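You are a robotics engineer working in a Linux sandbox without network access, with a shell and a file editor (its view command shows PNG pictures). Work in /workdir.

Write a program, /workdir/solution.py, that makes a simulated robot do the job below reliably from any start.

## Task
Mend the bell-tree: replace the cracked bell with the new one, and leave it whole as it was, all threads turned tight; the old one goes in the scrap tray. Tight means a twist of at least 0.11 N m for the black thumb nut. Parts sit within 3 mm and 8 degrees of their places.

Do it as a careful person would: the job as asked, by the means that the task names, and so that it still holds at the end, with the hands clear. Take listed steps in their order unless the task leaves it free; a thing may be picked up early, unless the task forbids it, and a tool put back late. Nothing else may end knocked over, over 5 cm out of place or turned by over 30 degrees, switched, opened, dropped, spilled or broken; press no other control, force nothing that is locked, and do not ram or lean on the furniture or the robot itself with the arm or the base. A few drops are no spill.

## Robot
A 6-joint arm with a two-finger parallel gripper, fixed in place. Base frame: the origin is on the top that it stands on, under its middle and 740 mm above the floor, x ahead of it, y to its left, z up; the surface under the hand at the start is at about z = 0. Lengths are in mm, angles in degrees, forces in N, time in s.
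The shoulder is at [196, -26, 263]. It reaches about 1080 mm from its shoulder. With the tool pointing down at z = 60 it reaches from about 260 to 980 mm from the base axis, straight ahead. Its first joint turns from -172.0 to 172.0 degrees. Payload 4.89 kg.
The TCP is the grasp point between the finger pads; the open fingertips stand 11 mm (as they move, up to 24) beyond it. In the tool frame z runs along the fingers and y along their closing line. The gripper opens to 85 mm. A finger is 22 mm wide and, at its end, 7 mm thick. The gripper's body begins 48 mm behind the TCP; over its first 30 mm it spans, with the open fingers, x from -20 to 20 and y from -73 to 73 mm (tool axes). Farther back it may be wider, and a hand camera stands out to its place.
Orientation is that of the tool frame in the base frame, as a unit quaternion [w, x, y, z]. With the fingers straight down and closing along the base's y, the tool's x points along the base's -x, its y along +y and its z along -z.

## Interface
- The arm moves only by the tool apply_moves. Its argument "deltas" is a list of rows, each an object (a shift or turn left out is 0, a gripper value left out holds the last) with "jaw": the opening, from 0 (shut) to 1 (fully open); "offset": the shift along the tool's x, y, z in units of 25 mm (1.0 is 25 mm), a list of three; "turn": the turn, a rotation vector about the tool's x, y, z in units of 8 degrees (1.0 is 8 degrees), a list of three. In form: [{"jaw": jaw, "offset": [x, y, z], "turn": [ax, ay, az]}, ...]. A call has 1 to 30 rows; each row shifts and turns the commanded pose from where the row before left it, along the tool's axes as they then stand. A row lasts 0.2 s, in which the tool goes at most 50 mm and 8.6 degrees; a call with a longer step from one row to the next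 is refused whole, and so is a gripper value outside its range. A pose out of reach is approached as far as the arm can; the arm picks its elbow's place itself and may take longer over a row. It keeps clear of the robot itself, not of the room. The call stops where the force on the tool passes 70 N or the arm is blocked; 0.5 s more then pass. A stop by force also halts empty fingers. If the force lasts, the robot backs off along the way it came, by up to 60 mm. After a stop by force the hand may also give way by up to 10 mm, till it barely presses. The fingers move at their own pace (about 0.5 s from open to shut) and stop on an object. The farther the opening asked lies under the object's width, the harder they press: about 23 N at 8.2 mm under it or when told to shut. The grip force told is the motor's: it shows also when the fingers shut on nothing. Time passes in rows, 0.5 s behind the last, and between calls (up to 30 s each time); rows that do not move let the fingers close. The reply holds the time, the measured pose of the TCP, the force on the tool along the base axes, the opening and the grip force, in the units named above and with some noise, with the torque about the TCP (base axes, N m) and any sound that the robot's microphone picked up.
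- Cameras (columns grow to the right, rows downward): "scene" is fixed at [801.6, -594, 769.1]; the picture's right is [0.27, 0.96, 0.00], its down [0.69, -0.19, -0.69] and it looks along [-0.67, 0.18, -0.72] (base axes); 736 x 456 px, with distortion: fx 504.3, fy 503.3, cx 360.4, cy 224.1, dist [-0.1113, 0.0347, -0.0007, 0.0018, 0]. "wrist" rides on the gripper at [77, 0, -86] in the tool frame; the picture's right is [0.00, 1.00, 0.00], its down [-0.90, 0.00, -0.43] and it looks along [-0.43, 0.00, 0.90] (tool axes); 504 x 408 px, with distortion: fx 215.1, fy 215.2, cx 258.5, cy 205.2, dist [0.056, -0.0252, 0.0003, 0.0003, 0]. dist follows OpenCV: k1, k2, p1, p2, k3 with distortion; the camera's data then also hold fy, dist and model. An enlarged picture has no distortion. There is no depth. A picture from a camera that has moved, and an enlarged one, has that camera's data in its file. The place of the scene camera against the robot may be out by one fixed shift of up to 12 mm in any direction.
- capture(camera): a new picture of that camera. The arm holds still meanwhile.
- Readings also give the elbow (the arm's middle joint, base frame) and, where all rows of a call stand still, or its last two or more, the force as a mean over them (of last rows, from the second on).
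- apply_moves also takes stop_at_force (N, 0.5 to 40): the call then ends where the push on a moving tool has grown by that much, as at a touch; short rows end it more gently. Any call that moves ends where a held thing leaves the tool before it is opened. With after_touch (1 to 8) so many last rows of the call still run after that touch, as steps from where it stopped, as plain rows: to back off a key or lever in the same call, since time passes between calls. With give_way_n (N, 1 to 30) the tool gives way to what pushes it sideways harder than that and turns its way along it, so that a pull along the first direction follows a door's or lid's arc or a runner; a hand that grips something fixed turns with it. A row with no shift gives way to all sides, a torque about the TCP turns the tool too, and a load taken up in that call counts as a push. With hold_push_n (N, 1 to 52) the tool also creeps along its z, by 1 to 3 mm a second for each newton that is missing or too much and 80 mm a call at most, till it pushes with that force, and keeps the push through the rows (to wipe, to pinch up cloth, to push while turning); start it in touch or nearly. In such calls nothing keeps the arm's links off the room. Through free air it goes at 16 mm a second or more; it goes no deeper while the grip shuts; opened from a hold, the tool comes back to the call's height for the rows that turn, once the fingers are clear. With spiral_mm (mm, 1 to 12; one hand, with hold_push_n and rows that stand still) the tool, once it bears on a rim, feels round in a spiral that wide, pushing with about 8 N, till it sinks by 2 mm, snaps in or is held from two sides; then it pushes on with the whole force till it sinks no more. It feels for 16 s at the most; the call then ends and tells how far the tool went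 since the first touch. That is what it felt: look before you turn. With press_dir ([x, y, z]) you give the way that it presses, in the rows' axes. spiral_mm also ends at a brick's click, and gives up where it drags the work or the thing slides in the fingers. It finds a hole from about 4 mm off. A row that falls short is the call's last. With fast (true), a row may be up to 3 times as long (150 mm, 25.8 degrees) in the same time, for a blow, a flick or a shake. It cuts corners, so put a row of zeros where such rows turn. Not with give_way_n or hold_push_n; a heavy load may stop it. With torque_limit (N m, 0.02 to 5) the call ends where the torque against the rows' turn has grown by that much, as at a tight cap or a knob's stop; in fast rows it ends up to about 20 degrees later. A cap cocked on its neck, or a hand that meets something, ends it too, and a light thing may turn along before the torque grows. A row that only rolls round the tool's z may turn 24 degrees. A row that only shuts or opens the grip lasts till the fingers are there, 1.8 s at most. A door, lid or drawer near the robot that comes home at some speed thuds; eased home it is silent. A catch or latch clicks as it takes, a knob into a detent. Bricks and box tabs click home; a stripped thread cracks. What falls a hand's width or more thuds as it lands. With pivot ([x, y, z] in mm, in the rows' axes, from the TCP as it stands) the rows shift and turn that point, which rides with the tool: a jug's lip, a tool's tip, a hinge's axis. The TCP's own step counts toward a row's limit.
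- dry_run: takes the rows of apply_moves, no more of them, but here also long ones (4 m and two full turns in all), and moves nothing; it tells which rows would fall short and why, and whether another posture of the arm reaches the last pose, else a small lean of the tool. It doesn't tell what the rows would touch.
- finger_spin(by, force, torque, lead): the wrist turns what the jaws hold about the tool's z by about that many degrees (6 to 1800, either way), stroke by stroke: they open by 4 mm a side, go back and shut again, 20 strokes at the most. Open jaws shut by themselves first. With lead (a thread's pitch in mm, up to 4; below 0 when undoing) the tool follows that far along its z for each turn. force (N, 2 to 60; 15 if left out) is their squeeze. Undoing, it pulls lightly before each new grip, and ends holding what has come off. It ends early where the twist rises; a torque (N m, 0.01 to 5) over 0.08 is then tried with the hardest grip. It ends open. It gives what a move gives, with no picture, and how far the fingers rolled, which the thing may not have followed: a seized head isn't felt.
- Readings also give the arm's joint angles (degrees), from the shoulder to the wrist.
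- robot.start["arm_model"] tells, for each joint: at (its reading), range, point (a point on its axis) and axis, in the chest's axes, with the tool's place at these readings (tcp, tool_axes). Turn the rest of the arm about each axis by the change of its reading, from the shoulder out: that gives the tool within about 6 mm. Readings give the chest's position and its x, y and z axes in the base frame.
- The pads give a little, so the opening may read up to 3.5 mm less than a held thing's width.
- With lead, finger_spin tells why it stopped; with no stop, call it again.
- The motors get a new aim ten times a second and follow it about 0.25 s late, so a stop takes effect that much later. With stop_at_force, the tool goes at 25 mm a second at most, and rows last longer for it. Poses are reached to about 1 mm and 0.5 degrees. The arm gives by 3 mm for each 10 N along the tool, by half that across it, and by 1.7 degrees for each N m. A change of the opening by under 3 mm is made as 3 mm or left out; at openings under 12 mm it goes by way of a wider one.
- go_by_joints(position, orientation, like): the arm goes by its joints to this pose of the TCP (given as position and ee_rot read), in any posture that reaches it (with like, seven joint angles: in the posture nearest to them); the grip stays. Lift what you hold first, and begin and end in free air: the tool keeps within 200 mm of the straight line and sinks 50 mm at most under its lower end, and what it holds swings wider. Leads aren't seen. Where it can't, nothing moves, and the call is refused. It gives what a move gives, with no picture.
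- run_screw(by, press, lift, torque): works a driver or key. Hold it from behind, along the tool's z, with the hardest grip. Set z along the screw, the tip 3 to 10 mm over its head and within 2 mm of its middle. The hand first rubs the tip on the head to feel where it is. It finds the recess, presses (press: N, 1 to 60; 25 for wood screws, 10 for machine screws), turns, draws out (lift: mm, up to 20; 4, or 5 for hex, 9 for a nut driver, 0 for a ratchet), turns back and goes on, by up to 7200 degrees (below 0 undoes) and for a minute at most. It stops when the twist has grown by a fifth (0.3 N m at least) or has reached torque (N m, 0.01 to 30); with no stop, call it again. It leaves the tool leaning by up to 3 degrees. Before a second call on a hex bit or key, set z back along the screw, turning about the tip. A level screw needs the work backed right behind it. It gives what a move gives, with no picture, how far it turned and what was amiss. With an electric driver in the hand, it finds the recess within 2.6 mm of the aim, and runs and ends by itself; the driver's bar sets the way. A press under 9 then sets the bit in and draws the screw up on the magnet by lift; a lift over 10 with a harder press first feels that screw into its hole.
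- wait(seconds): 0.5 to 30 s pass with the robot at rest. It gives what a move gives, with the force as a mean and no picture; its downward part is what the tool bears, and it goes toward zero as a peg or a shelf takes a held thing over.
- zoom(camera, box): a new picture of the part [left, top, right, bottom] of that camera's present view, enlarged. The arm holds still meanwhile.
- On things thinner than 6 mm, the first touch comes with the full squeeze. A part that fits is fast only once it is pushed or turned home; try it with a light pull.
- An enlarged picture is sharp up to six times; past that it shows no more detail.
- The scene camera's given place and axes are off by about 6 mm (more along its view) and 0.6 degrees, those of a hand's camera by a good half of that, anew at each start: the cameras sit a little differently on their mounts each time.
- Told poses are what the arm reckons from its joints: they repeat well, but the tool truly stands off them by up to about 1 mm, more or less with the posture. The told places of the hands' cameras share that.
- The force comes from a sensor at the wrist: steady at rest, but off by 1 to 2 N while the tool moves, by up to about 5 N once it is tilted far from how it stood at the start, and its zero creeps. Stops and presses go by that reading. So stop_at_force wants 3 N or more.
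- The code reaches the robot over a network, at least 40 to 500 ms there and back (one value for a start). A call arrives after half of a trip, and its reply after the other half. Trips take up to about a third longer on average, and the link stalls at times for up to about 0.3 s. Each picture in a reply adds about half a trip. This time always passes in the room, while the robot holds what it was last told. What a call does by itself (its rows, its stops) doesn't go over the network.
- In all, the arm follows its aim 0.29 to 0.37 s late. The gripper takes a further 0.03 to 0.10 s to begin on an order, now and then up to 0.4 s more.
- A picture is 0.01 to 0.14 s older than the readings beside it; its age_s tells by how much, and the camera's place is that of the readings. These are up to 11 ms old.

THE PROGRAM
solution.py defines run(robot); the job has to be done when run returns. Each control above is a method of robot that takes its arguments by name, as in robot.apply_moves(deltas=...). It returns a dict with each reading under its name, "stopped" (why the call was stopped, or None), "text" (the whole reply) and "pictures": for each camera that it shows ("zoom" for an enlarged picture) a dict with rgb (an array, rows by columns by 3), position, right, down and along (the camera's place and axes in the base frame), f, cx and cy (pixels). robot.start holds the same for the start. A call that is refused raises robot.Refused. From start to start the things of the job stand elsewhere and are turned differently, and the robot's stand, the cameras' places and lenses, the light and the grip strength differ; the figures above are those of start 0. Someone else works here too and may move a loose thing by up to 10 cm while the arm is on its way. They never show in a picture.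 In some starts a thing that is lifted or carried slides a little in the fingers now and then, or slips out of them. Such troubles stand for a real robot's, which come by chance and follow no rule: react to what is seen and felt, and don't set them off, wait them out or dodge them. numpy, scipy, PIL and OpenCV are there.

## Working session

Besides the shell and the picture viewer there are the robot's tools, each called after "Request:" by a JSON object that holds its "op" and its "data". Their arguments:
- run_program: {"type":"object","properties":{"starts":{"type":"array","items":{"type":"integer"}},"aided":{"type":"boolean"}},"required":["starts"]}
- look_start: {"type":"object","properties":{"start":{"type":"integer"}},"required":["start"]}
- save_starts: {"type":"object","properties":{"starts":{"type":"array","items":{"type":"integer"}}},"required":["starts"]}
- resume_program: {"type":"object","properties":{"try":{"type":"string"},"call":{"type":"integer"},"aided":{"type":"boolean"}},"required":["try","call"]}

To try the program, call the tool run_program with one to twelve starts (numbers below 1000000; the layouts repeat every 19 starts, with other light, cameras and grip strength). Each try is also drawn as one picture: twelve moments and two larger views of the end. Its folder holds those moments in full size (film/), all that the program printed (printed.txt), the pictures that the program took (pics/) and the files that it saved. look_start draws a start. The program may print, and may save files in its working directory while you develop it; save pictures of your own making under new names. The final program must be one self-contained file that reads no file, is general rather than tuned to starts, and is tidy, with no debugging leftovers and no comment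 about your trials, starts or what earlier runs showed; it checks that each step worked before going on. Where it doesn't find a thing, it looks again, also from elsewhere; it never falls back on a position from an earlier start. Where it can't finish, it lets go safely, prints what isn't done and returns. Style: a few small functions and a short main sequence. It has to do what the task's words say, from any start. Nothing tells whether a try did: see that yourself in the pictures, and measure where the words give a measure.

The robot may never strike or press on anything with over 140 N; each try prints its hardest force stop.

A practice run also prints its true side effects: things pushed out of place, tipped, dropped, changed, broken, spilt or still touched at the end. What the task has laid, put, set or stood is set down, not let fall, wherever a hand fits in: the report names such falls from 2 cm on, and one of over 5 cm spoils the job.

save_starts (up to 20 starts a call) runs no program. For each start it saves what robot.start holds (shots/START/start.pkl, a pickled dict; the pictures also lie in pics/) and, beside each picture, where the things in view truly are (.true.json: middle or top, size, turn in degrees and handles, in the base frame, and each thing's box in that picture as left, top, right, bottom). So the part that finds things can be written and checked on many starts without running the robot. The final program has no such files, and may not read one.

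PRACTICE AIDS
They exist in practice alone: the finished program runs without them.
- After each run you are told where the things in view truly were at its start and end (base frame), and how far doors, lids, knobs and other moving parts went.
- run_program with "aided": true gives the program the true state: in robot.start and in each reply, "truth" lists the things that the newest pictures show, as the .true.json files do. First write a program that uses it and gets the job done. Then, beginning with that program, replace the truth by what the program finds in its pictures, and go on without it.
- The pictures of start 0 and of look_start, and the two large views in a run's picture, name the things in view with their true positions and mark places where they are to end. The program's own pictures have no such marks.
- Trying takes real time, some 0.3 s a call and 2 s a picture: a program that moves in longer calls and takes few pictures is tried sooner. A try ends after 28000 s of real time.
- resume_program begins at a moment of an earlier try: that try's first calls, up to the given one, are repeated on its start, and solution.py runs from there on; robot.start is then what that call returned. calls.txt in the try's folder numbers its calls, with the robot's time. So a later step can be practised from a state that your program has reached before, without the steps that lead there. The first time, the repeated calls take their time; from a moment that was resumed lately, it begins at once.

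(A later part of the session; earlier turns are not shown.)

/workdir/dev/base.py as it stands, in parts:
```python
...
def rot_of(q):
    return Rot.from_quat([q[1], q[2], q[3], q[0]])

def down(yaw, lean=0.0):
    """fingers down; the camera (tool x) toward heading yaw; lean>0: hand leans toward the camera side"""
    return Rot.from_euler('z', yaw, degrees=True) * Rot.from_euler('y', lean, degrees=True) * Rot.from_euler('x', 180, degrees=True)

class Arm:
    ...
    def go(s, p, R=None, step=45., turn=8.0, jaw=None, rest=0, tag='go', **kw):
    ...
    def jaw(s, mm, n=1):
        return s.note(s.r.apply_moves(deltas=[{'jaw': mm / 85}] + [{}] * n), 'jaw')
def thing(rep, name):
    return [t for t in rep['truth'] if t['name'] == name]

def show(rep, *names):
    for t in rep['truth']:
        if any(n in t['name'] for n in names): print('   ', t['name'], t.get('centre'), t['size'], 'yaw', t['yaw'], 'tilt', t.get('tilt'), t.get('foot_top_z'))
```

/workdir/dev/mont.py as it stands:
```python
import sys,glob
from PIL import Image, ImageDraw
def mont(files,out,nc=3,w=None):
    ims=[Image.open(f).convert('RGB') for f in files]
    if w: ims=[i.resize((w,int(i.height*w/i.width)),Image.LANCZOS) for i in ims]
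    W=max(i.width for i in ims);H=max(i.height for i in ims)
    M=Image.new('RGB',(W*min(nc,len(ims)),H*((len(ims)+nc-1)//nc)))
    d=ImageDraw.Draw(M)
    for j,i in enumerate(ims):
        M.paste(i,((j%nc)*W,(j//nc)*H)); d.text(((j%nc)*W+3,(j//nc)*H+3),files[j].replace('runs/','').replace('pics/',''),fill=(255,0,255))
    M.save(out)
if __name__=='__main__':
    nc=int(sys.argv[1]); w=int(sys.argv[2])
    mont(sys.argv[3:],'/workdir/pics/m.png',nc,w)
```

Request:
{"op": "run_program", "data": {"starts": [6], "aided": true}}

```text
start 6: the program ran to its end; ended at 216 s after 12 calls; force stops 0; side effects: bells nut is still touched; picture: runs/003_start6/film.png
truly, at the start (base frame, mm): bell tree stand middle [304.0, -493.0, 97.0], turned 134.0 degrees; brass bell middle [304.0, -493.0, 52.0], turned 134.0 degrees; brass bell middle [304.0, -493.0, 75.0], turned 134.0 degrees; brass bell middle [304.0, -493.0, 99.0], turned 134.0 degrees; new bell middle [125.0, -329.0, 23.0], turned 122.0 degrees; brass bell middle [304.0, -493.0, 147.0], turned 134.0 degrees; brass bell middle [304.0, -493.0, 171.0], turned 134.0 degrees; black thumb nut middle [304.0, -493.0, 190.0], turned 134.0 degrees; cracked bell middle [304.0, -493.0, 123.0], turned 134.0 degrees; scrap tray top [364.0, -668.0, 4.0], turned 135.0 degrees
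truly, at the end (base frame, mm): bell tree stand middle [304.0, -493.0, 97.0], turned 134.0 degrees; brass bell middle [304.0, -493.0, 52.0], turned 134.0 degrees; brass bell middle [304.0, -493.0, 76.0], turned 134.0 degrees; brass bell middle [304.0, -493.0, 99.0], turned 134.0 degrees; new bell middle [125.0, -329.0, 23.0], turned 122.0 degrees; brass bell middle [304.0, -493.0, 147.0], turned 134.0 degrees; brass bell middle [304.0, -493.0, 171.0], turned 134.0 degrees; black thumb nut middle [304.0, -493.0, 201.0], turned -95.0 degrees; cracked bell middle [304.0, -493.0, 123.0], turned 134.0 degrees; scrap tray top [364.0, -668.0, 4.0], turned 135.0 degrees; scrap tray middle [364.0, -668.0, 13.0], turned 135.0 degrees; felted board middle [65.0, -372.0, 6.0], turned 124.0 degrees
go t 2.9 p [303.6, -493.0, 329.6] F [0.3, 0.4, 0.4] T [-0.03, 0.05, 0.0] w 45.2 g 0.1 
go t 4.0 p [304.3, -493.4, 239.9] F [-0.2, 0.2, 0.7] T [-0.03, -0.04, 0.01] w 45.2 g 0.1 
go t 6.0 p [304.3, -493.1, 209.8] F [0.3, 0.1, 0.4] T [-0.01, 0.05, 0.0] w 45.2 g 0.1 
    bell tree stand [304.0, -493.0, 97.0] [110.0, 110.0, 195.0] yaw 134.0 tilt 0 [0.0, 195.0]
    black thumb nut [304.0, -493.0, 190.0] [28.0, 28.0, 15.0] yaw 134.0 tilt 0 [182.0, 197.0]
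spin t 71.5 p [304.1, -492.6, 211.4] F [-0.4, 0.2, -0.3] T [-0.04, -0.05, -0.02] w 42.0 g 0.1 mean force: [-0.31, 0.31, -0.24] ; fingers rolled: -720.0 ; strokes: 6
    bell tree stand [304.0, -493.0, 97.0] [110.0, 110.0, 195.0] yaw 134.0 tilt 0 [0.0, 195.0]
    black thumb nut [304.0, -493.0, 192.0] [28.0, 28.0, 15.0] yaw 132.0 tilt 0 [184.0, 199.0]
spin t 139.7 p [304.1, -492.6, 212.9] F [-0.2, 0.3, -0.1] T [-0.03, -0.03, 0.0] w 42.9 g 0.0 mean force: [-0.09, 0.25, -0.19] ; fingers rolled: -720.0 ; strokes: 6
    bell tree stand [304.0, -493.0, 97.0] [110.0, 110.0, 195.0] yaw 134.0 tilt 0 [0.0, 195.0]
    black thumb nut [304.0, -493.0, 194.0] [28.0, 28.0, 15.0] yaw 128.0 tilt 0 [186.0, 201.0]
spin t 206.8 p [304.2, -492.7, 215.2] F [0.1, 0.3, -0.1] T [-0.03, 0.02, 0.0] w 41.5 g 0.1 mean force: [-0.13, 0.32, -0.2] ; fingers rolled: -720.0 ; strokes: 6
    bell tree stand [304.0, -493.0, 97.0] [110.0, 110.0, 195.0] yaw 134.0 tilt 0 [0.0, 195.0]
    black thumb nut [304.0, -493.0, 196.0] [28.0, 28.0, 15.0] yaw 126.0 tilt 0 [188.0, 203.0]
spin t 216.1 p [304.3, -492.3, 220.5] F [0.1, 0.0, -0.5] T [0.03, 0.0, 0.01] w 27.5 g 36.5 fingers rolled: -140.0 ; strokes: 2 ; stopped: it has come off its thread and is still held
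    bell tree stand [304.0, -493.0, 97.0] [110.0, 110.0, 195.0] yaw 134.0 tilt 0 [0.0, 195.0]
    black thumb nut [304.0, -493.0, 201.0] [28.0, 28.0, 15.0] yaw -95.0 tilt 2 [193.0, 209.0]
```

```bash
cd /workdir; cat >> dev/base.py <<'EOF'

def project(pic, P):
    d = np.atleast_2d(P) - pic['position']
    x, y = d @ pic['right'] / (d @ pic['along']), d @ pic['down'] / (d @ pic['along'])
    if 'dist' in pic:
        k = pic['dist']; r2 = x * x + y * y; g = 1 + k[0] * r2 + k[1] * r2 ** 2
        x, y = x * g, y * g
    return np.c_[pic['f'] * x + pic['cx'], pic.get('fy', pic['f']) * y + pic['cy']]

def wzoom(a, P, span):
    cam = {'position': a.p + a.R.apply([77, 0, -86]), 'right': a.R.apply([0, 1, 0]), 'down': a.R.apply([-.9023, 0, -.431]), 'along': a.R.apply([-.431, 0, .9023]), 'f': 215.1, 'cx': 252, 'cy': 204}
    u, v = project(cam, np.array(P, float))[0]
    h = max(34, 215 * span / 2 / ((np.array(P) - cam['position']) @ cam['along'])); w = h * 504 / 408
    return a.r.zoom(camera='wrist', box=[int(u - w), int(v - h), int(u + w), int(v + h)])

SC6 = {'position': np.array([438.3, 296.2, 731. ]), 'right': np.array([-0.9631,  0.2692,  0.]), 'down': np.array([ 0.1506,  0.5388, -0.8289]), 'along': np.array([-0.2231, -0.7983, -0.5594]), 'f': 560.5, 'cx': 368, 'cy': 228}
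def szoom(a, P, span, cam=SC6):
    u, v = project(cam, np.array(P, float))[0]
    h = max(38, cam['f'] * span / 2 / ((np.array(P) - cam['position']) @ cam['along'])); w = h * 736 / 456
    return a.r.zoom(camera='scene', box=[int(u - w), int(v - h), int(u + w), int(v + h)])
EOF
cat dev/base.py > solution.py; cat >> solution.py <<'EOF'

def run(robot):
    a = Arm(robot)
    x, y = 304, -493
    a.go([x, y, 250], step=10)
    wzoom(a, [x, y, 220], 80); szoom(a, [x, y, 210], 80)
    a.go([x+110, y+60, 250]); a.go([x+110, y+60, 45]); a.go([x+110, y+60, 20], step=2, stop_at_force=4)
    a.jaw(45); show(szoom(a, [x+110, y+60, 20], 80), 'nut')
    a.go([x+110, y+60, 260])
    H = 200
    h = np.array([np.cos(np.radians(H)), np.sin(np.radians(H)), 0])
    R = down(H, -42)
    def at(x, y, z): return np.array([x, y, z]) - 3 * h
    a.go(at(x, y, 235), R, jaw=65)
    wzoom(a, [x, y, 190], 70)
    for k, (z0, w, px, py) in enumerate([(160, 45, x + 110, y - 20), (158, 14, x + 110, y - 90), (136, 50, x -100, y -70), (134, 14, x -80, y - 150)]):
        dz = 22 if w > 30 else 29
        a.go(at(x, y, 235), jaw=w + 20)
        a.go(at(x, y, z0 + dz + 2), stop_at_force=6)
        a.jaw(0)
        szoom(a, [x, y, z0 + 20], 80)
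        a.go(at(x, y, 205 + dz), step=5, stop_at_force=10)
        show(wzoom(a, [x, y, 225], 70), 'spacer', 'brass')
        a.go(at(px, py, 235)); a.go(at(px, py, 45)); a.go(at(px, py, 15), step=2, stop_at_force=4)
        a.jaw(w + 20)
        a.go(at(px, py, 60))
        wzoom(a, [px, py, 15], 70)
        a.go(at(px, py, 235)); a.go(at(x, y, 235))
        show(wzoom(a, [x, y, 190], 70), 'spacer', 'brass')
    szoom(a, [x, y, 160], 80)
EOF
```

```text
(no output)
```

Request:
{"op": "resume_program", "data": {"try": "003_start6", "call": 12, "aided": true}}

```text
start 6: the program crashed; ended at 298 s after 62 calls; force stops 0; side effects: bells stand is still touched; bells cracked was dropped, not set down; picture: runs/004_start6/film.png
truly, at the start (base frame, mm): bell tree stand middle [304.0, -493.0, 97.0], turned 134.0 degrees; brass bell middle [304.0, -493.0, 52.0], turned 134.0 degrees; brass bell middle [304.0, -493.0, 75.0], turned 134.0 degrees; brass bell middle [304.0, -493.0, 99.0], turned 134.0 degrees; new bell middle [125.0, -329.0, 23.0], turned 122.0 degrees; brass bell middle [304.0, -493.0, 147.0], turned 134.0 degrees; brass bell middle [304.0, -493.0, 171.0], turned 134.0 degrees; black thumb nut middle [304.0, -493.0, 190.0], turned 134.0 degrees; cracked bell middle [304.0, -493.0, 123.0], turned 134.0 degrees; scrap tray top [364.0, -668.0, 4.0], turned 135.0 degrees
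truly, at the end (base frame, mm): bell tree stand middle [303.0, -489.0, 98.0], turned 136.0 degrees; brass bell middle [303.0, -489.0, 52.0], turned 137.0 degrees; brass bell middle [303.0, -490.0, 76.0], turned 143.0 degrees; brass bell middle [303.0, -490.0, 100.0], turned 141.0 degrees; steel spacer middle [303.0, -489.0, 122.0], turned 150.0 degrees; new bell middle [125.0, -329.0, 23.0], turned 122.0 degrees; steel spacer middle [267.0, -383.0, 11.0], turned 165.0 degrees; brass bell middle [205.0, -567.0, 11.0], turned 125.0 degrees; steel spacer middle [414.0, -583.0, 11.0], turned 133.0 degrees; brass bell middle [416.0, -513.0, 11.0], turned 130.0 degrees; black thumb nut middle [414.0, -433.0, 8.0], turned -95.0 degrees; cracked bell middle [184.0, -405.0, 11.0], turned -46.0 degrees; scrap tray top [364.0, -668.0, 4.0], turned 135.0 degrees; scrap tray middle [364.0, -668.0, 13.0], turned 135.0 degrees; felted board middle [65.0, -372.0, 6.0], turned 124.0 degrees; bell tree leaflet middle [-134.0, -531.0, 133.0], turned 122.0 degrees
 in row 1: the force on the tool changed by as much as was asked; the commanded pose now lies on the row's line, as far along as the tool got
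jaw t 286.1 p [205.5, -567.0, 50.5] F [0.8, -5.2, -0.4] T [0.32, 0.06, -0.5] w 69.9 g 0.0 mean force: [0.57, -5.26, -0.51]
go t 287.1 p [205.5, -562.9, 58.4] F [-1.3, -9.1, -3.4] T [0.36, 0.22, -0.78] w 69.9 g 0.1 
go t 288.8 p [205.6, -560.4, 235.6] F [0.0, -1.0, -0.5] T [0.08, 0.03, -0.06] w 69.9 g 0.0 heard: thud, thud
go t 290.1 p [305.5, -489.6, 235.4] F [-0.3, -1.7, -0.9] T [0.14, 0.01, -0.1] w 69.9 g 0.0 
    brass bell [305.0, -493.0, 52.0] [76.0, 72.0, 22.0] yaw 135.0 tilt 0 [41.0, 63.0]
    brass bell [305.0, -494.0, 76.0] [70.0, 66.0, 22.0] yaw 141.0 tilt 0 [64.0, 87.0]
    brass bell [305.0, -493.0, 100.0] [64.0, 60.0, 22.0] yaw 139.0 tilt 0 [88.0, 111.0]
    steel spacer [305.0, -493.0, 121.0] [17.0, 17.0, 22.0] yaw 149.0 tilt 0 [110.0, 132.0]
    brass bell [205.0, -567.0, 11.0] [52.0, 50.0, 22.0] yaw 125.0 tilt 0 [0.0, 22.0]
    brass bell [416.0, -513.0, 11.0] [47.0, 45.0, 22.0] yaw 130.0 tilt 0 [0.0, 22.0]
go t 291.4 p [305.2, -489.6, 235.4] F [-0.2, -1.8, -0.3] T [0.17, -0.02, -0.11] w 33.9 g 0.0 mean force: [-0.34, -1.56, -0.56]
go t 295.0 p [305.2, -489.8, 165.2] F [0.1, -1.0, -0.5] T [0.11, 0.03, -0.04] w 33.9 g 0.1 
jaw t 296.5 p [305.7, -490.0, 165.1] F [2.1, -2.0, -0.5] T [-0.27, -0.07, -0.03] w 5.2 g 35.2 mean force: [1.41, -1.94, -0.48]
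go t 297.8 p [304.3, -489.2, 165.5] F [-3.5, 2.4, -0.6] T [0.08, 0.06, -0.1] w 5.2 g 35.7 stopped in row 3: the force on the tool changed by as much as was asked; the commanded pose now lies on the row's line, as far along as the tool got
Traceback (most recent call last):
  File "solution.py", line 93, in run
    show(wzoom(a, [x, y, 225], 70), 'spacer', 'brass')
         ~~~~~^^^^^^^^^^^^^^^^^^^^
  File "solution.py", line 64, in wzoom
    return a.r.zoom(camera='wrist', box=[int(u - w), int(v - h), int(u + w), int(v + h)])
           ~~~~~~~~^^^^^^^^^^^^^^^^^^^^^^^^^^^^^^^^^^^^^^^^^^^^^^^^^^^^^^^^^^^^^^^^^^^^^^
Refused: 409 is not a number from 0 to 408
```

```bash
cd /workdir; grep -v '^    brass bell \[30[345]' runs/004_start6/printed.txt | sed 's/the force on the tool changed by as much as was asked.*/FORCE/' | cut -c1-200 | head -62; python3 dev/mont.py 5 440 runs/004_start6/pics/*zoom.png
```

```text
go t 217.6 p [304.3, -492.1, 250.3] F [0.0, 0.3, -1.1] T [-0.03, -0.01, -0.01] w 27.5 g 36.5 
go t 219.2 p [414.0, -432.3, 250.3] F [-0.5, -0.2, -0.2] T [0.03, -0.07, 0.0] w 27.5 g 36.9 
go t 221.0 p [413.8, -432.6, 45.6] F [0.2, 0.3, 0.1] T [-0.02, 0.04, 0.01] w 27.5 g 36.5 
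go t 224.0 p [414.0, -432.8, 27.6] F [0.3, 0.0, 0.6] T [-0.02, 0.05, 0.02] w 27.5 g 36.9 stopped in row 12: FORCE
jaw t 225.3 p [414.0, -432.7, 27.6] F [0.5, -0.2, -0.2] T [0.05, 0.07, 0.02] w 44.7 g 0.0 mean force: [0.23, 0.09, 0.12]
    black thumb nut [414.0, -433.0, 8.0] [28.0, 28.0, 15.0] yaw -95.0 tilt 0 [0.0, 15.0]
go t 227.5 p [413.5, -433.1, 260.3] F [0.0, 0.1, -0.3] T [0.01, 0.02, 0.0] w 44.7 g 0.0 
go t 229.8 p [307.0, -492.3, 234.6] F [0.1, -1.1, -0.3] T [0.09, 0.02, -0.05] w 65.5 g 0.0 
go t 230.9 p [307.2, -492.3, 234.6] F [0.2, -1.2, -0.3] T [0.12, 0.02, -0.07] w 65.5 g 0.1 mean force: [0.22, -1.18, -0.39]
go t 233.7 p [306.5, -492.1, 184.0] F [0.0, -1.3, 0.3] T [0.14, -0.06, -0.09] w 65.5 g 0.0 
jaw t 235.3 p [306.3, -492.4, 184.2] F [-0.7, -1.5, 2.9] T [0.13, 0.01, -0.09] w 44.7 g 36.3 mean force: [-1.18, -1.34, 2.09]
go t 238.0 p [306.9, -492.7, 226.7] F [-0.2, -1.6, -1.5] T [0.14, 0.01, -0.11] w 44.7 g 36.5 
    steel spacer [304.0, -493.0, 169.0] [17.0, 17.0, 22.0] yaw 134.0 tilt 0 [158.0, 180.0]
    brass bell [306.0, -493.0, 214.0] [47.0, 45.0, 22.0] yaw 130.0 tilt 1 [203.0, 225.0]
go t 239.5 p [417.4, -511.8, 234.8] F [-0.3, -1.6, -1.0] T [0.14, -0.05, -0.1] w 44.7 g 36.3 
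go t 241.2 p [417.2, -512.3, 45.1] F [0.3, -1.8, -1.2] T [0.17, 0.03, -0.13] w 44.7 g 36.9 
go t 244.5 p [417.0, -512.6, 24.0] F [0.0, -1.4, 0.7] T [0.1, -0.05, -0.07] w 44.7 g 36.2 stopped in row 13: FORCE
jaw t 245.9 p [417.0, -512.6, 23.9] F [0.1, -1.5, -0.1] T [0.14, -0.02, -0.1] w 65.2 g 0.1 mean force: [0.04, -1.37, 0.18]
go t 246.9 p [416.5, -511.6, 59.5] F [-0.3, -1.2, -0.3] T [0.12, -0.01, -0.09] w 65.2 g 0.0 
go t 248.6 p [415.5, -511.4, 234.7] F [0.0, -1.1, -0.4] T [0.1, 0.03, -0.08] w 65.2 g 0.0 
go t 249.9 p [306.0, -491.4, 234.1] F [0.2, -1.1, 0.2] T [0.11, -0.03, -0.08] w 65.2 g 0.2 
    steel spacer [304.0, -493.0, 145.0] [17.0, 17.0, 22.0] yaw 134.0 tilt 0 [134.0, 156.0]
    steel spacer [304.0, -493.0, 169.0] [17.0, 17.0, 22.0] yaw 134.0 tilt 0 [158.0, 180.0]
    brass bell [416.0, -513.0, 11.0] [47.0, 45.0, 22.0] yaw 130.0 tilt 0 [0.0, 22.0]
go t 251.2 p [306.1, -491.4, 234.1] F [0.1, -1.4, 0.0] T [0.15, -0.01, -0.1] w 34.5 g 0.1 mean force: [0.26, -1.38, -0.18]
go t 253.9 p [306.2, -491.3, 188.7] F [0.3, -1.4, -0.1] T [0.14, 0.02, -0.09] w 34.5 g 0.0 
jaw t 255.5 p [306.2, -491.3, 188.7] F [0.0, -1.3, 0.0] T [0.11, -0.02, -0.07] w 15.1 g 36.9 mean force: [0.12, -1.26, -0.04]
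go t 258.2 p [305.9, -491.4, 233.4] F [-0.3, -1.2, -0.8] T [0.09, -0.01, -0.08] w 15.1 g 36.4 
    steel spacer [304.0, -492.0, 214.0] [17.0, 17.0, 22.0] yaw 133.0 tilt 0 [203.0, 225.0]
    brass bell [416.0, -513.0, 11.0] [47.0, 45.0, 22.0] yaw 130.0 tilt 0 [0.0, 22.0]
go t 259.9 p [414.8, -582.1, 235.0] F [-0.3, -1.0, -0.8] T [0.07, -0.01, -0.05] w 15.1 g 36.6 
go t 261.6 p [416.0, -581.7, 45.3] F [-0.1, -1.3, 0.1] T [0.15, -0.07, -0.08] w 15.1 g 37.0 
go t 264.3 p [415.8, -581.9, 30.2] F [0.2, -1.4, 1.0] T [0.13, -0.09, -0.07] w 15.1 g 36.6 stopped in row 10: FORCE
jaw t 265.6 p [415.8, -581.9, 30.2] F [0.0, -1.4, 0.3] T [0.15, -0.05, -0.09] w 33.9 g 0.0 mean force: [-0.16, -1.47, 0.26]
go t 266.6 p [416.6, -582.1, 60.1] F [0.0, -0.8, -0.9] T [0.05, 0.06, -0.06] w 34.5 g 0.1 
go t 268.4 p [416.5, -581.9, 235.1] F [-0.4, -1.3, -0.8] T [0.1, 0.01, -0.08] w 34.5 g 0.1 
go t 270.0 p [306.8, -491.4, 234.6] F [0.3, -1.5, -0.5] T [0.14, 0.03, -0.11] w 33.9 g 0.0 
    steel spacer [304.0, -493.0, 145.0] [17.0, 17.0, 22.0] yaw 134.0 tilt 0 [134.0, 156.0]
    brass bell [416.0, -513.0, 11.0] [47.0, 45.0, 22.0] yaw 130.0 tilt 0 [0.0, 22.0]
go t 271.3 p [306.8, -491.5, 234.5] F [0.6, -1.9, -0.2] T [0.19, 0.05, -0.16] w 69.9 g 0.1 mean force: [0.5, -1.62, -0.58]
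go t 275.1 p [306.9, -491.6, 159.8] F [0.0, -0.9, 0.3] T [0.09, -0.06, -0.03] w 69.9 g 0.0 
jaw t 277.1 p [306.8, -491.8, 160.1] F [-0.1, -1.1, 0.8] T [0.1, -0.09, -0.04] w 49.9 g 36.9 mean force: [-0.18, -1.32, 0.77]
go t 280.8 p [307.4, -491.9, 227.7] F [0.0, -1.4, -1.9] T [0.1, 0.06, -0.1] w 49.9 g 36.6 
    steel spacer [304.0, -493.0, 145.0] [17.0, 17.0, 22.0] yaw 134.0 tilt 0 [134.0, 156.0]
    brass bell [416.0, -513.0, 11.0] [47.0, 45.0, 22.0] yaw 130.0 tilt 0 [0.0, 22.0]
go t 282.3 p [206.8, -561.3, 235.2] F [0.1, -1.2, -1.5] T [0.1, 0.05, -0.08] w 49.9 g 36.4 
go t 284.1 p [205.2, -566.1, 51.3] F [-7.7, -28.4, 32.6] T [3.25, -3.85, -2.45] w 49.9 g 36.4 
go t 284.8 p [205.8, -566.6, 50.2] F [0.1, -4.8, -0.3] T [0.38, -0.05, -0.42] w 49.9 g 37.2 stopped in row 1: FORCE
jaw t 286.1 p [205.5, -567.0, 50.5] F [0.8, -5.2, -0.4] T [0.32, 0.06, -0.5] w 69.9 g 0.0 mean force: [0.57, -5.26, -0.51]
go t 287.1 p [205.5, -562.9, 58.4] F [-1.3, -9.1, -3.4] T [0.36, 0.22, -0.78] w 69.9 g 0.1 
go t 288.8 p [205.6, -560.4, 235.6] F [0.0, -1.0, -0.5] T [0.08, 0.03, -0.06] w 69.9 g 0.0 heard: thud, thud
go t 290.1 p [305.5, -489.6, 235.4] F [-0.3, -1.7, -0.9] T [0.14, 0.01, -0.1] w 69.9 g 0.0 
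    steel spacer [305.0, -493.0, 121.0] [17.0, 17.0, 22.0] yaw 149.0 tilt 0 [110.0, 132.0]
    brass bell [205.0, -567.0, 11.0] [52.0, 50.0, 22.0] yaw 125.0 tilt 0 [0.0, 22.0]
    brass bell [416.0, -513.0, 11.0] [47.0, 45.0, 22.0] yaw 130.0 tilt 0 [0.0, 22.0]
go t 291.4 p [305.2, -489.6, 235.4] F [-0.2, -1.8, -0.3] T [0.17, -0.02, -0.11] w 33.9 g 0.0 mean force: [-0.34, -1.56, -0.56]
go t 295.0 p [305.2, -489.8, 165.2] F [0.1, -1.0, -0.5] T [0.11, 0.03, -0.04] w 33.9 g 0.1 
jaw t 296.5 p [305.7, -490.0, 165.1] F [2.1, -2.0, -0.5] T [-0.27, -0.07, -0.03] w 5.2 g 35.2 mean force: [1.41, -1.94, -0.48]
go t 297.8 p [304.3, -489.2, 165.5] F [-3.5, 2.4, -0.6] T [0.08, 0.06, -0.1] w 5.2 g 35.7 stopped in row 3: FORCE
Traceback (most recent call last):
```

View /workdir/pics/m.png

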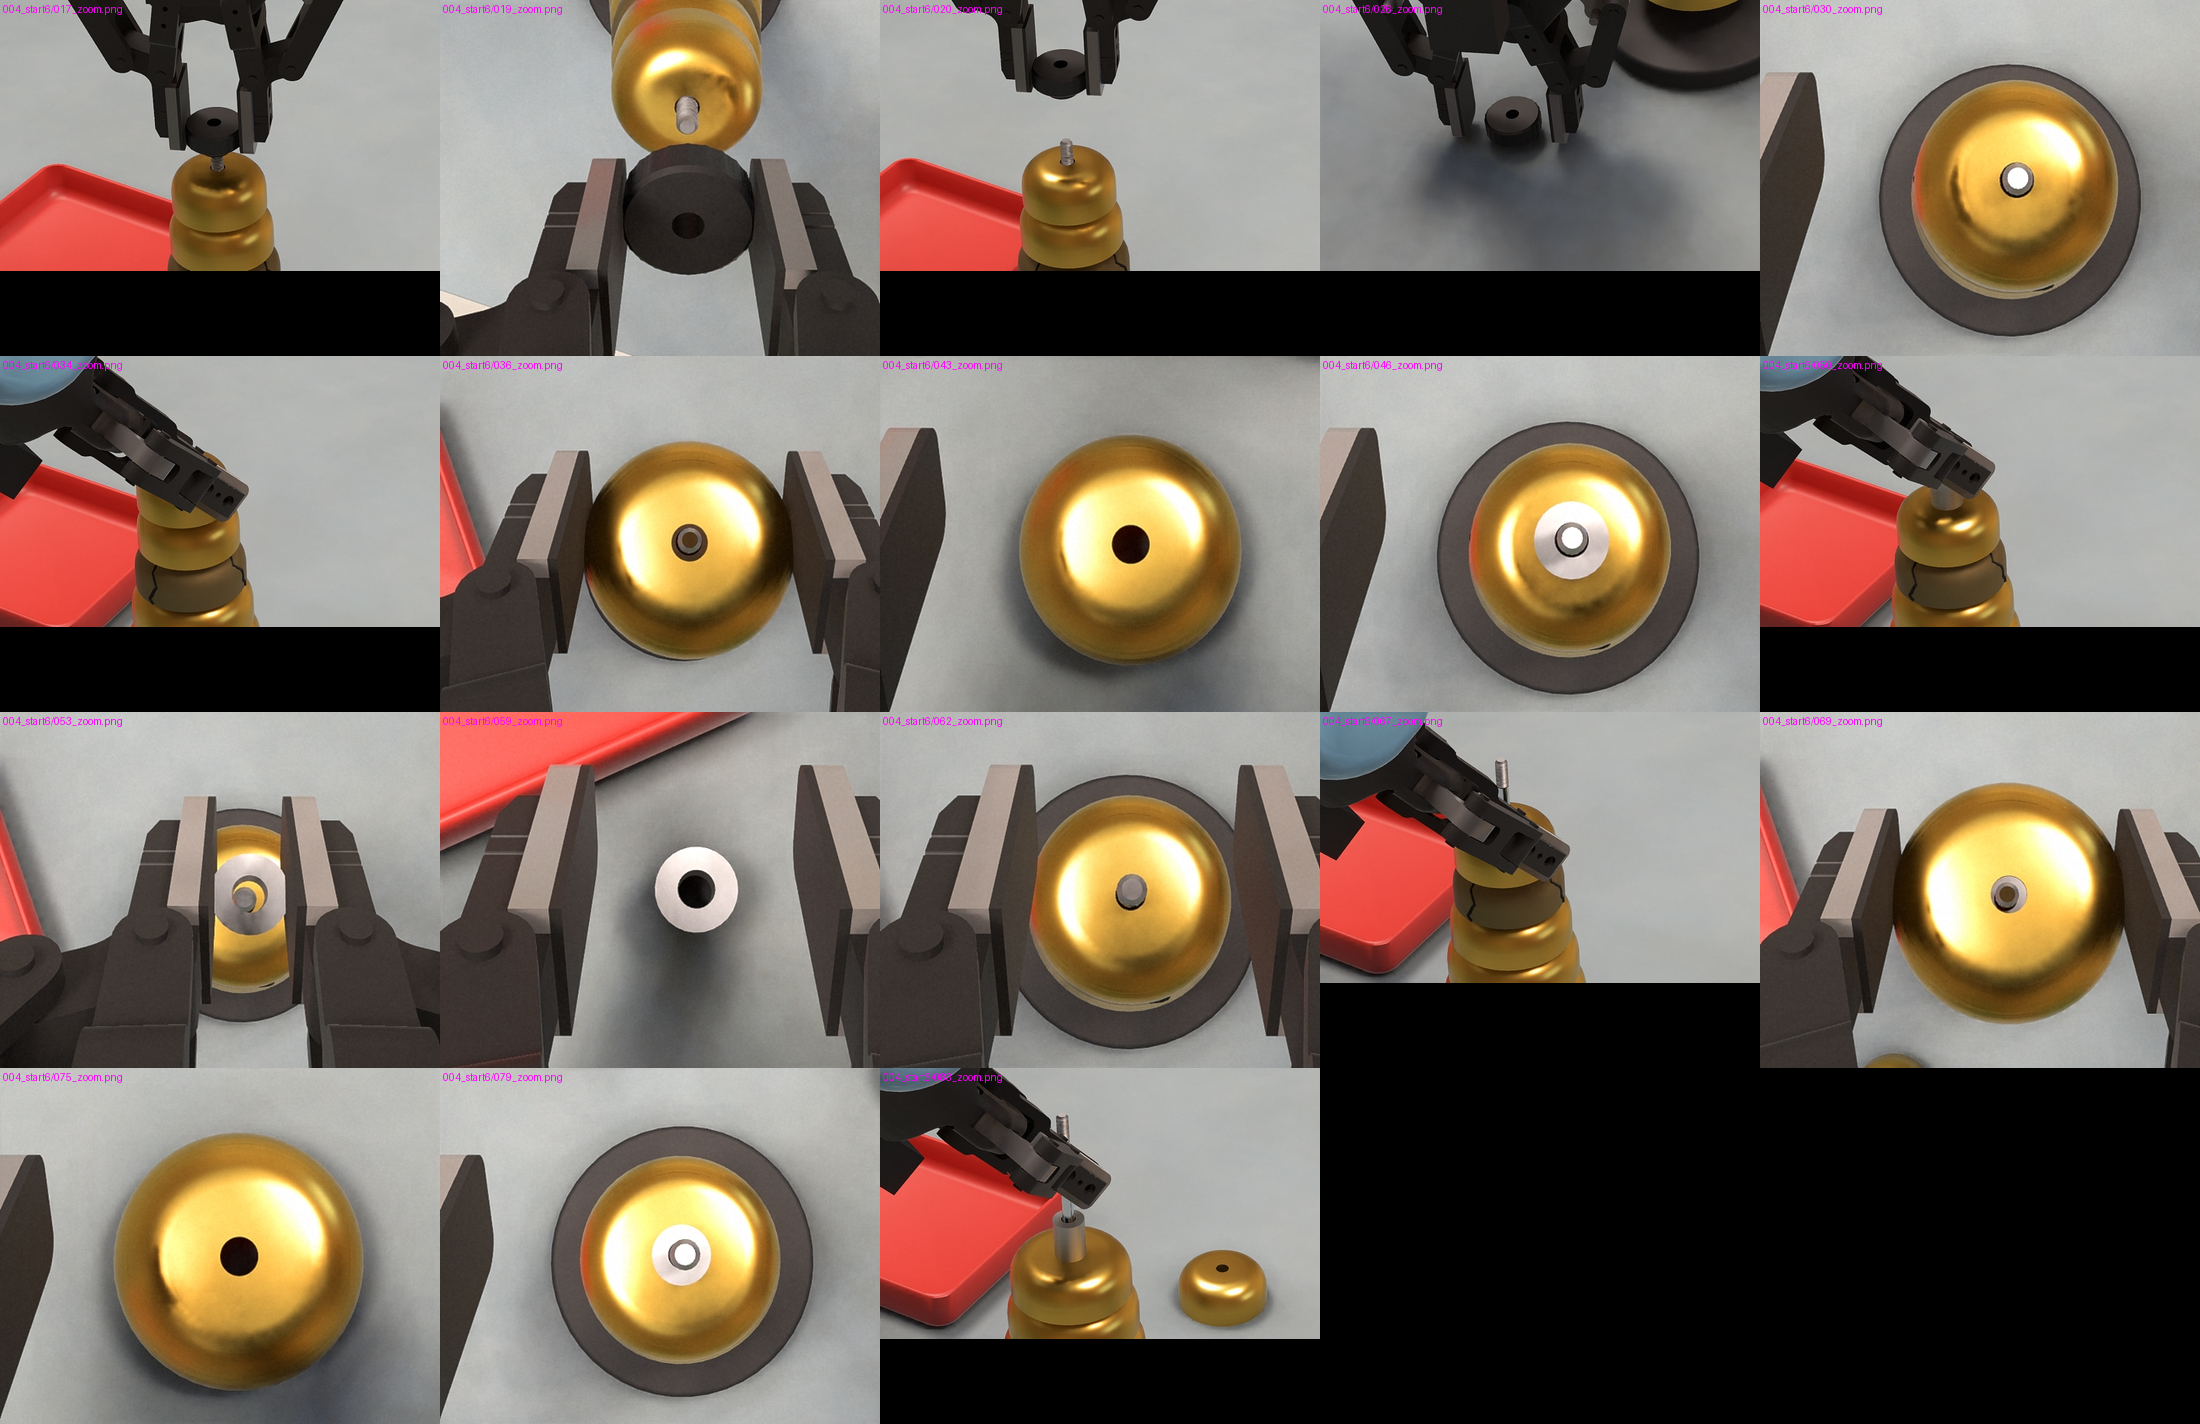

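```bash
cd /workdir; python3 -c "
import pickle,numpy as np
for i in range(0,19,2):
    s=pickle.load(open(f'shots/{i}/start.pkl','rb')); m=s['arm_model']; w=s['pictures']['wrist']
    print(i,s['chest position'],m['point'][0],s['joint angles'],np.round(w['position']-s['position'],1),np.round(w['along'],3),w['cx'],w['cy'],w['fy'],w.get('dist'),w.get('model'), s['pictures']['scene'].get('model'))
"; ls runs/004_start6/film; python3 dev/mont.py 2 0 runs/004_start6/film/{09,10}*.png
```

```text
0 [-0.0, -0.1, 263.2] [60.0, 0.0, 0.0] [-100.6, 12.9, 0.0, 86.4, 99.4, 90.0, -100.6] [-77.4   0.3  86.5] [ 0.431  0.    -0.902] 258.5 205.2 215.2 [ 0.056  -0.0252  0.0003  0.0003  0.    ] radial radial
2 [0.0, -0.1, 263.0] [60.0, 0.0, 0.0] [-47.2, 5.3, 0.0, 97.5, 102.8, 90.0, -47.2] [-76.3   0.1  86.6] [ 0.43   0.    -0.903] 258.5 205.2 215.2 [ 0.056  -0.0252  0.0003  0.0003  0.    ] radial radial
4 [0.1, 0.0, 263.2] [60.0, 0.0, 0.0] [-76.3, -5.9, 0.0, 102.9, 97.0, 90.0, -76.3] [-77.1   0.1  86.3] [ 0.43  -0.002 -0.903] 258.5 205.2 215.2 [ 0.056  -0.0252  0.0003  0.0003  0.    ] radial radial
6 [0.1, 0.0, 262.9] [60.0, 0.0, 0.0] [-39.1, 4.9, 0.0, 85.5, 90.5, 90.0, -39.1] [-76.5  -0.6  86.3] [ 0.429 -0.001 -0.903] 258.5 205.2 215.2 [ 0.056  -0.0252  0.0003  0.0003  0.    ] radial radial
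8 [0.0, -0.1, 263.1] [60.0, 0.0, 0.0] [-74.0, 2.5, 0.0, 86.4, 88.9, 90.0, -74.0] [-77.3  -0.1  86.3] [ 0.429 -0.    -0.903] 258.5 205.2 215.2 [ 0.056  -0.0252  0.0003  0.0003  0.    ] radial radial
10 [-0.1, -0.0, 263.0] [60.0, 0.0, 0.0] [-47.6, -7.0, 0.0, 106.3, 99.2, 90.2, -47.5] [-76.4   0.6  86.6] [ 0.428 -0.    -0.904] 258.5 205.2 215.2 [ 0.056  -0.0252  0.0003  0.0003  0.    ] radial radial
12 [-0.2, -0.0, 262.9] [60.0, 0.0, 0.0] [-41.3, -0.5, 0.0, 88.7, 88.1, 90.0, -41.3] [-76.    0.3  86.4] [ 0.43   0.001 -0.903] 258.5 205.2 215.2 [ 0.056  -0.0252  0.0003  0.0003  0.    ] radial radial
14 [0.1, 0.1, 262.9] [60.0, 0.0, 0.0] [-92.2, 4.4, 0.0, 85.1, 89.5, 90.0, -92.1] [-76.7   0.4  86.4] [ 0.431 -0.001 -0.902] 258.5 205.2 215.2 [ 0.056  -0.0252  0.0003  0.0003  0.    ] radial radial
16 [-0.1, -0.0, 263.1] [60.0, 0.0, 0.0] [-50.5, 11.5, 0.0, 84.4, 95.9, 90.0, -50.5] [-77.2  -0.4  86.4] [ 0.43  -0.    -0.903] 258.5 205.2 215.2 [ 0.056  -0.0252  0.0003  0.0003  0.    ] radial radial
18 [-0.1, 0.1, 263.0] [60.0, 0.0, 0.0] [-72.8, -9.5, 0.0, 101.8, 92.2, 90.0, -72.8] [-77.4  -0.3  86.4] [ 0.43   0.001 -0.903] 258.5 205.2 215.2 [ 0.056  -0.0252  0.0003  0.0003  0.    ] radial radial
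00_0s.png
01_6s.png
02_71s.png
03_140s.png
04_207s.png
05_218s.png
06_230s.png
07_245s.png
08_258s.png
09_275s.png
10_290s.png
11_298s.png
```

View /workdir/pics/m.png

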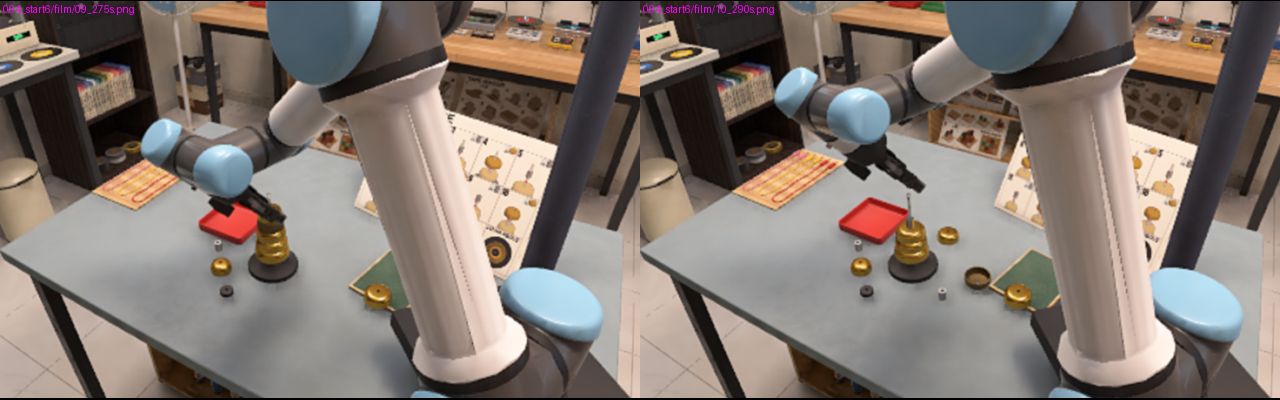

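Request:
{"op": "save_starts", "data": {"starts": [19,20,21,22,23,24,25,26,27,28,29,30,31,32,33,34,35,36,37,38]}}

```text
shots/19: start.pkl, pics/000_scene.true.json, pics/000_wrist.true.json
shots/20: start.pkl, pics/000_scene.true.json, pics/000_wrist.true.json
shots/21: start.pkl, pics/000_scene.true.json, pics/000_wrist.true.json
shots/22: start.pkl, pics/000_scene.true.json, pics/000_wrist.true.json
shots/23: start.pkl, pics/000_scene.true.json, pics/000_wrist.true.json
shots/24: start.pkl, pics/000_scene.true.json, pics/000_wrist.true.json
shots/25: start.pkl, pics/000_scene.true.json, pics/000_wrist.true.json
shots/26: start.pkl, pics/000_scene.true.json, pics/000_wrist.true.json
shots/27: start.pkl, pics/000_scene.true.json, pics/000_wrist.true.json
shots/28: start.pkl, pics/000_scene.true.json, pics/000_wrist.true.json
shots/29: start.pkl, pics/000_scene.true.json, pics/000_wrist.true.json
shots/30: start.pkl, pics/000_scene.true.json, pics/000_wrist.true.json
shots/31: start.pkl, pics/000_scene.true.json, pics/000_wrist.true.json
shots/32: start.pkl, pics/000_scene.true.json, pics/000_wrist.true.json
shots/33: start.pkl, pics/000_scene.true.json, pics/000_wrist.true.json
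shots/34: start.pkl, pics/000_scene.true.json, pics/000_wrist.true.json
shots/35: start.pkl, pics/000_scene.true.json, pics/000_wrist.true.json
shots/36: start.pkl, pics/000_scene.true.json, pics/000_wrist.true.json
shots/37: start.pkl, pics/000_scene.true.json, pics/000_wrist.true.json
shots/38: start.pkl, pics/000_scene.true.json, pics/000_wrist.true.json
```

```bash
cd /workdir; python3 -c "
import pickle,json
import numpy as np
for i in [0,19,38,1,20,2,21,3,22,7,26,11,30]:
    s=pickle.load(open(f'shots/{i}/start.pkl','rb'))
    t=json.load(open(f'shots/{i}/pics/000_scene.true.json'))['things']
    d={o['name']:o for o in t}; w=s['pictures']['wrist']
    print(i,s['position'],d['bell tree stand']['centre'],d['cracked bell']['centre'][2],d.get('new bell',{}).get('centre'),s['pictures']['scene']['position'],s['pictures']['scene']['f'],w['f'],w['cx'])
"
cat dev/base.py > solution.py; cat >> solution.py <<'EOF'

def run(robot):
    import time
    t0 = time.time()
    a = Arm(robot)
    c = np.array(thing(robot.start, 'bell tree stand')[0]['centre'])
    x, y = c[:2]
    H0 = np.degrees(np.arctan2(y, x - 60)) + 180 - 15
    log = []
    def keep(tag, rep):
        log.append((tag, rep)); return rep
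    a.go([a.p[0], a.p[1], 430])
    for dH, lean, z in [(90, -20, 430), (0, -20, 430), (-90, -20, 430), (-90, 0, 240), (-90, -42, 240), (0, -42, 240), (90, -42, 240), (90, 0, 240)]:
        a.go([x, y, z], down(H0 + dH, lean))
        if z > 300: rep = keep('wide', robot.capture(camera='wrist'))
        keep('nut', wzoom(a, [x, y, 197], 60))
        if lean == 0 and robot.start['pictures']['scene']['position'][2] < 400: keep('hand', szoom(a, [x, y, 340], 300, robot.start['pictures']['scene']))
    b = np.array([t for _, r in log for t in r['truth'] if t['name'] == 'new bell'][-1]['centre'])
    a.go([x, y, 260], down(H0, -42))
    goal = a.p.copy()
    for k in range(6):
        err = goal - a.last['position']
        print('err', err.round(2), np.degrees((rot_of(a.last['ee_rot']).inv() * a.R).as_rotvec()).round(2))
        a.go(a.p + err)
    for d in ([0, 0, 180], [0, 0, 90], [40, 0, 90]):
        a.go(b + d)
        rep = keep('bellwide', robot.capture(camera='wrist')); show(rep, 'new')
        b = np.array(thing(rep, 'new bell')[0]['centre'])
        keep('bell', wzoom(a, b, 90))
    pickle.dump(log, open('log.pkl', 'wb'))
    print('wall', t0, time.time() - t0)
EOF
```

```text
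0 [84.4, -596.7, 371.4] [229.0, -491.0, 97.0] 123.0 [-9.0, -339.0, 23.0] [ 801.6 -594.   769.1] 504.3 215.1 258.5
19 [483.7, -210.1, 459.9] [229.0, -491.0, 97.0] 123.0 [-9.0, -339.0, 23.0] [ 870.8 -662.9  762.8] 521.6 215.1 258.5
38 [167.0, -535.2, 444.3] [229.0, -491.0, 97.0] 123.0 [-9.0, -339.0, 23.0] [ 849.3 -597.4  720.7] 494.9 215.1 258.5
1 [105.9, -440.8, 358.8] [268.0, -478.0, 97.0] 123.0 [28.0, -455.0, 20.0] [1246.  -533.5  880. ] 560.5 215.1 258.5
20 [285.5, -426.2, 386.5] [268.0, -478.0, 97.0] 123.0 [28.0, -455.0, 20.0] [1449.1 -630.2 1261.7] 560.5 215.1 258.5
2 [512.5, -291.9, 357.5] [492.0, -267.0, 97.0] 123.0 [248.0, -254.0, 20.0] [1050.1   39.5  793.9] 467.0 215.1 258.5
21 [448.1, 47.8, 433.6] [492.0, -267.0, 97.0] 123.0 [248.0, -254.0, 20.0] [1085.9  150.2  703. ] 470.8 215.1 258.5
3 [522.2, -248.8, 425.4] [329.0, -450.0, 97.0] 123.0 [43.0, -346.0, 23.0] [1033.5 -317.5 1209.2] 560.5 215.1 258.5
22 [366.3, -340.3, 365.7] [329.0, -450.0, 97.0] 123.0 [43.0, -346.0, 23.0] [-215.7  241.2  712. ] 478.8 215.1 258.5
7 [516.0, -316.5, 415.5] [582.0, -298.0, 97.0] 123.0 [261.0, -190.0, 23.0] [1293.6  -98.8  338.6] 458.4 215.1 258.5
26 [543.7, -327.5, 432.0] [582.0, -298.0, 97.0] 123.0 [261.0, -190.0, 23.0] [1129.6  218.9 1136.1] 560.5 215.1 258.5
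11 [357.6, -363.4, 359.9] [551.0, -286.0, 97.0] 123.0 [381.0, -129.0, 23.0] [-213.8  164.4  720. ] 560.5 215.1 258.5
30 [325.7, -503.8, 447.1] [551.0, -286.0, 97.0] 123.0 [381.0, -129.0, 23.0] [-245.4   -4.9  726.3] 513.7 215.1 258.5
```

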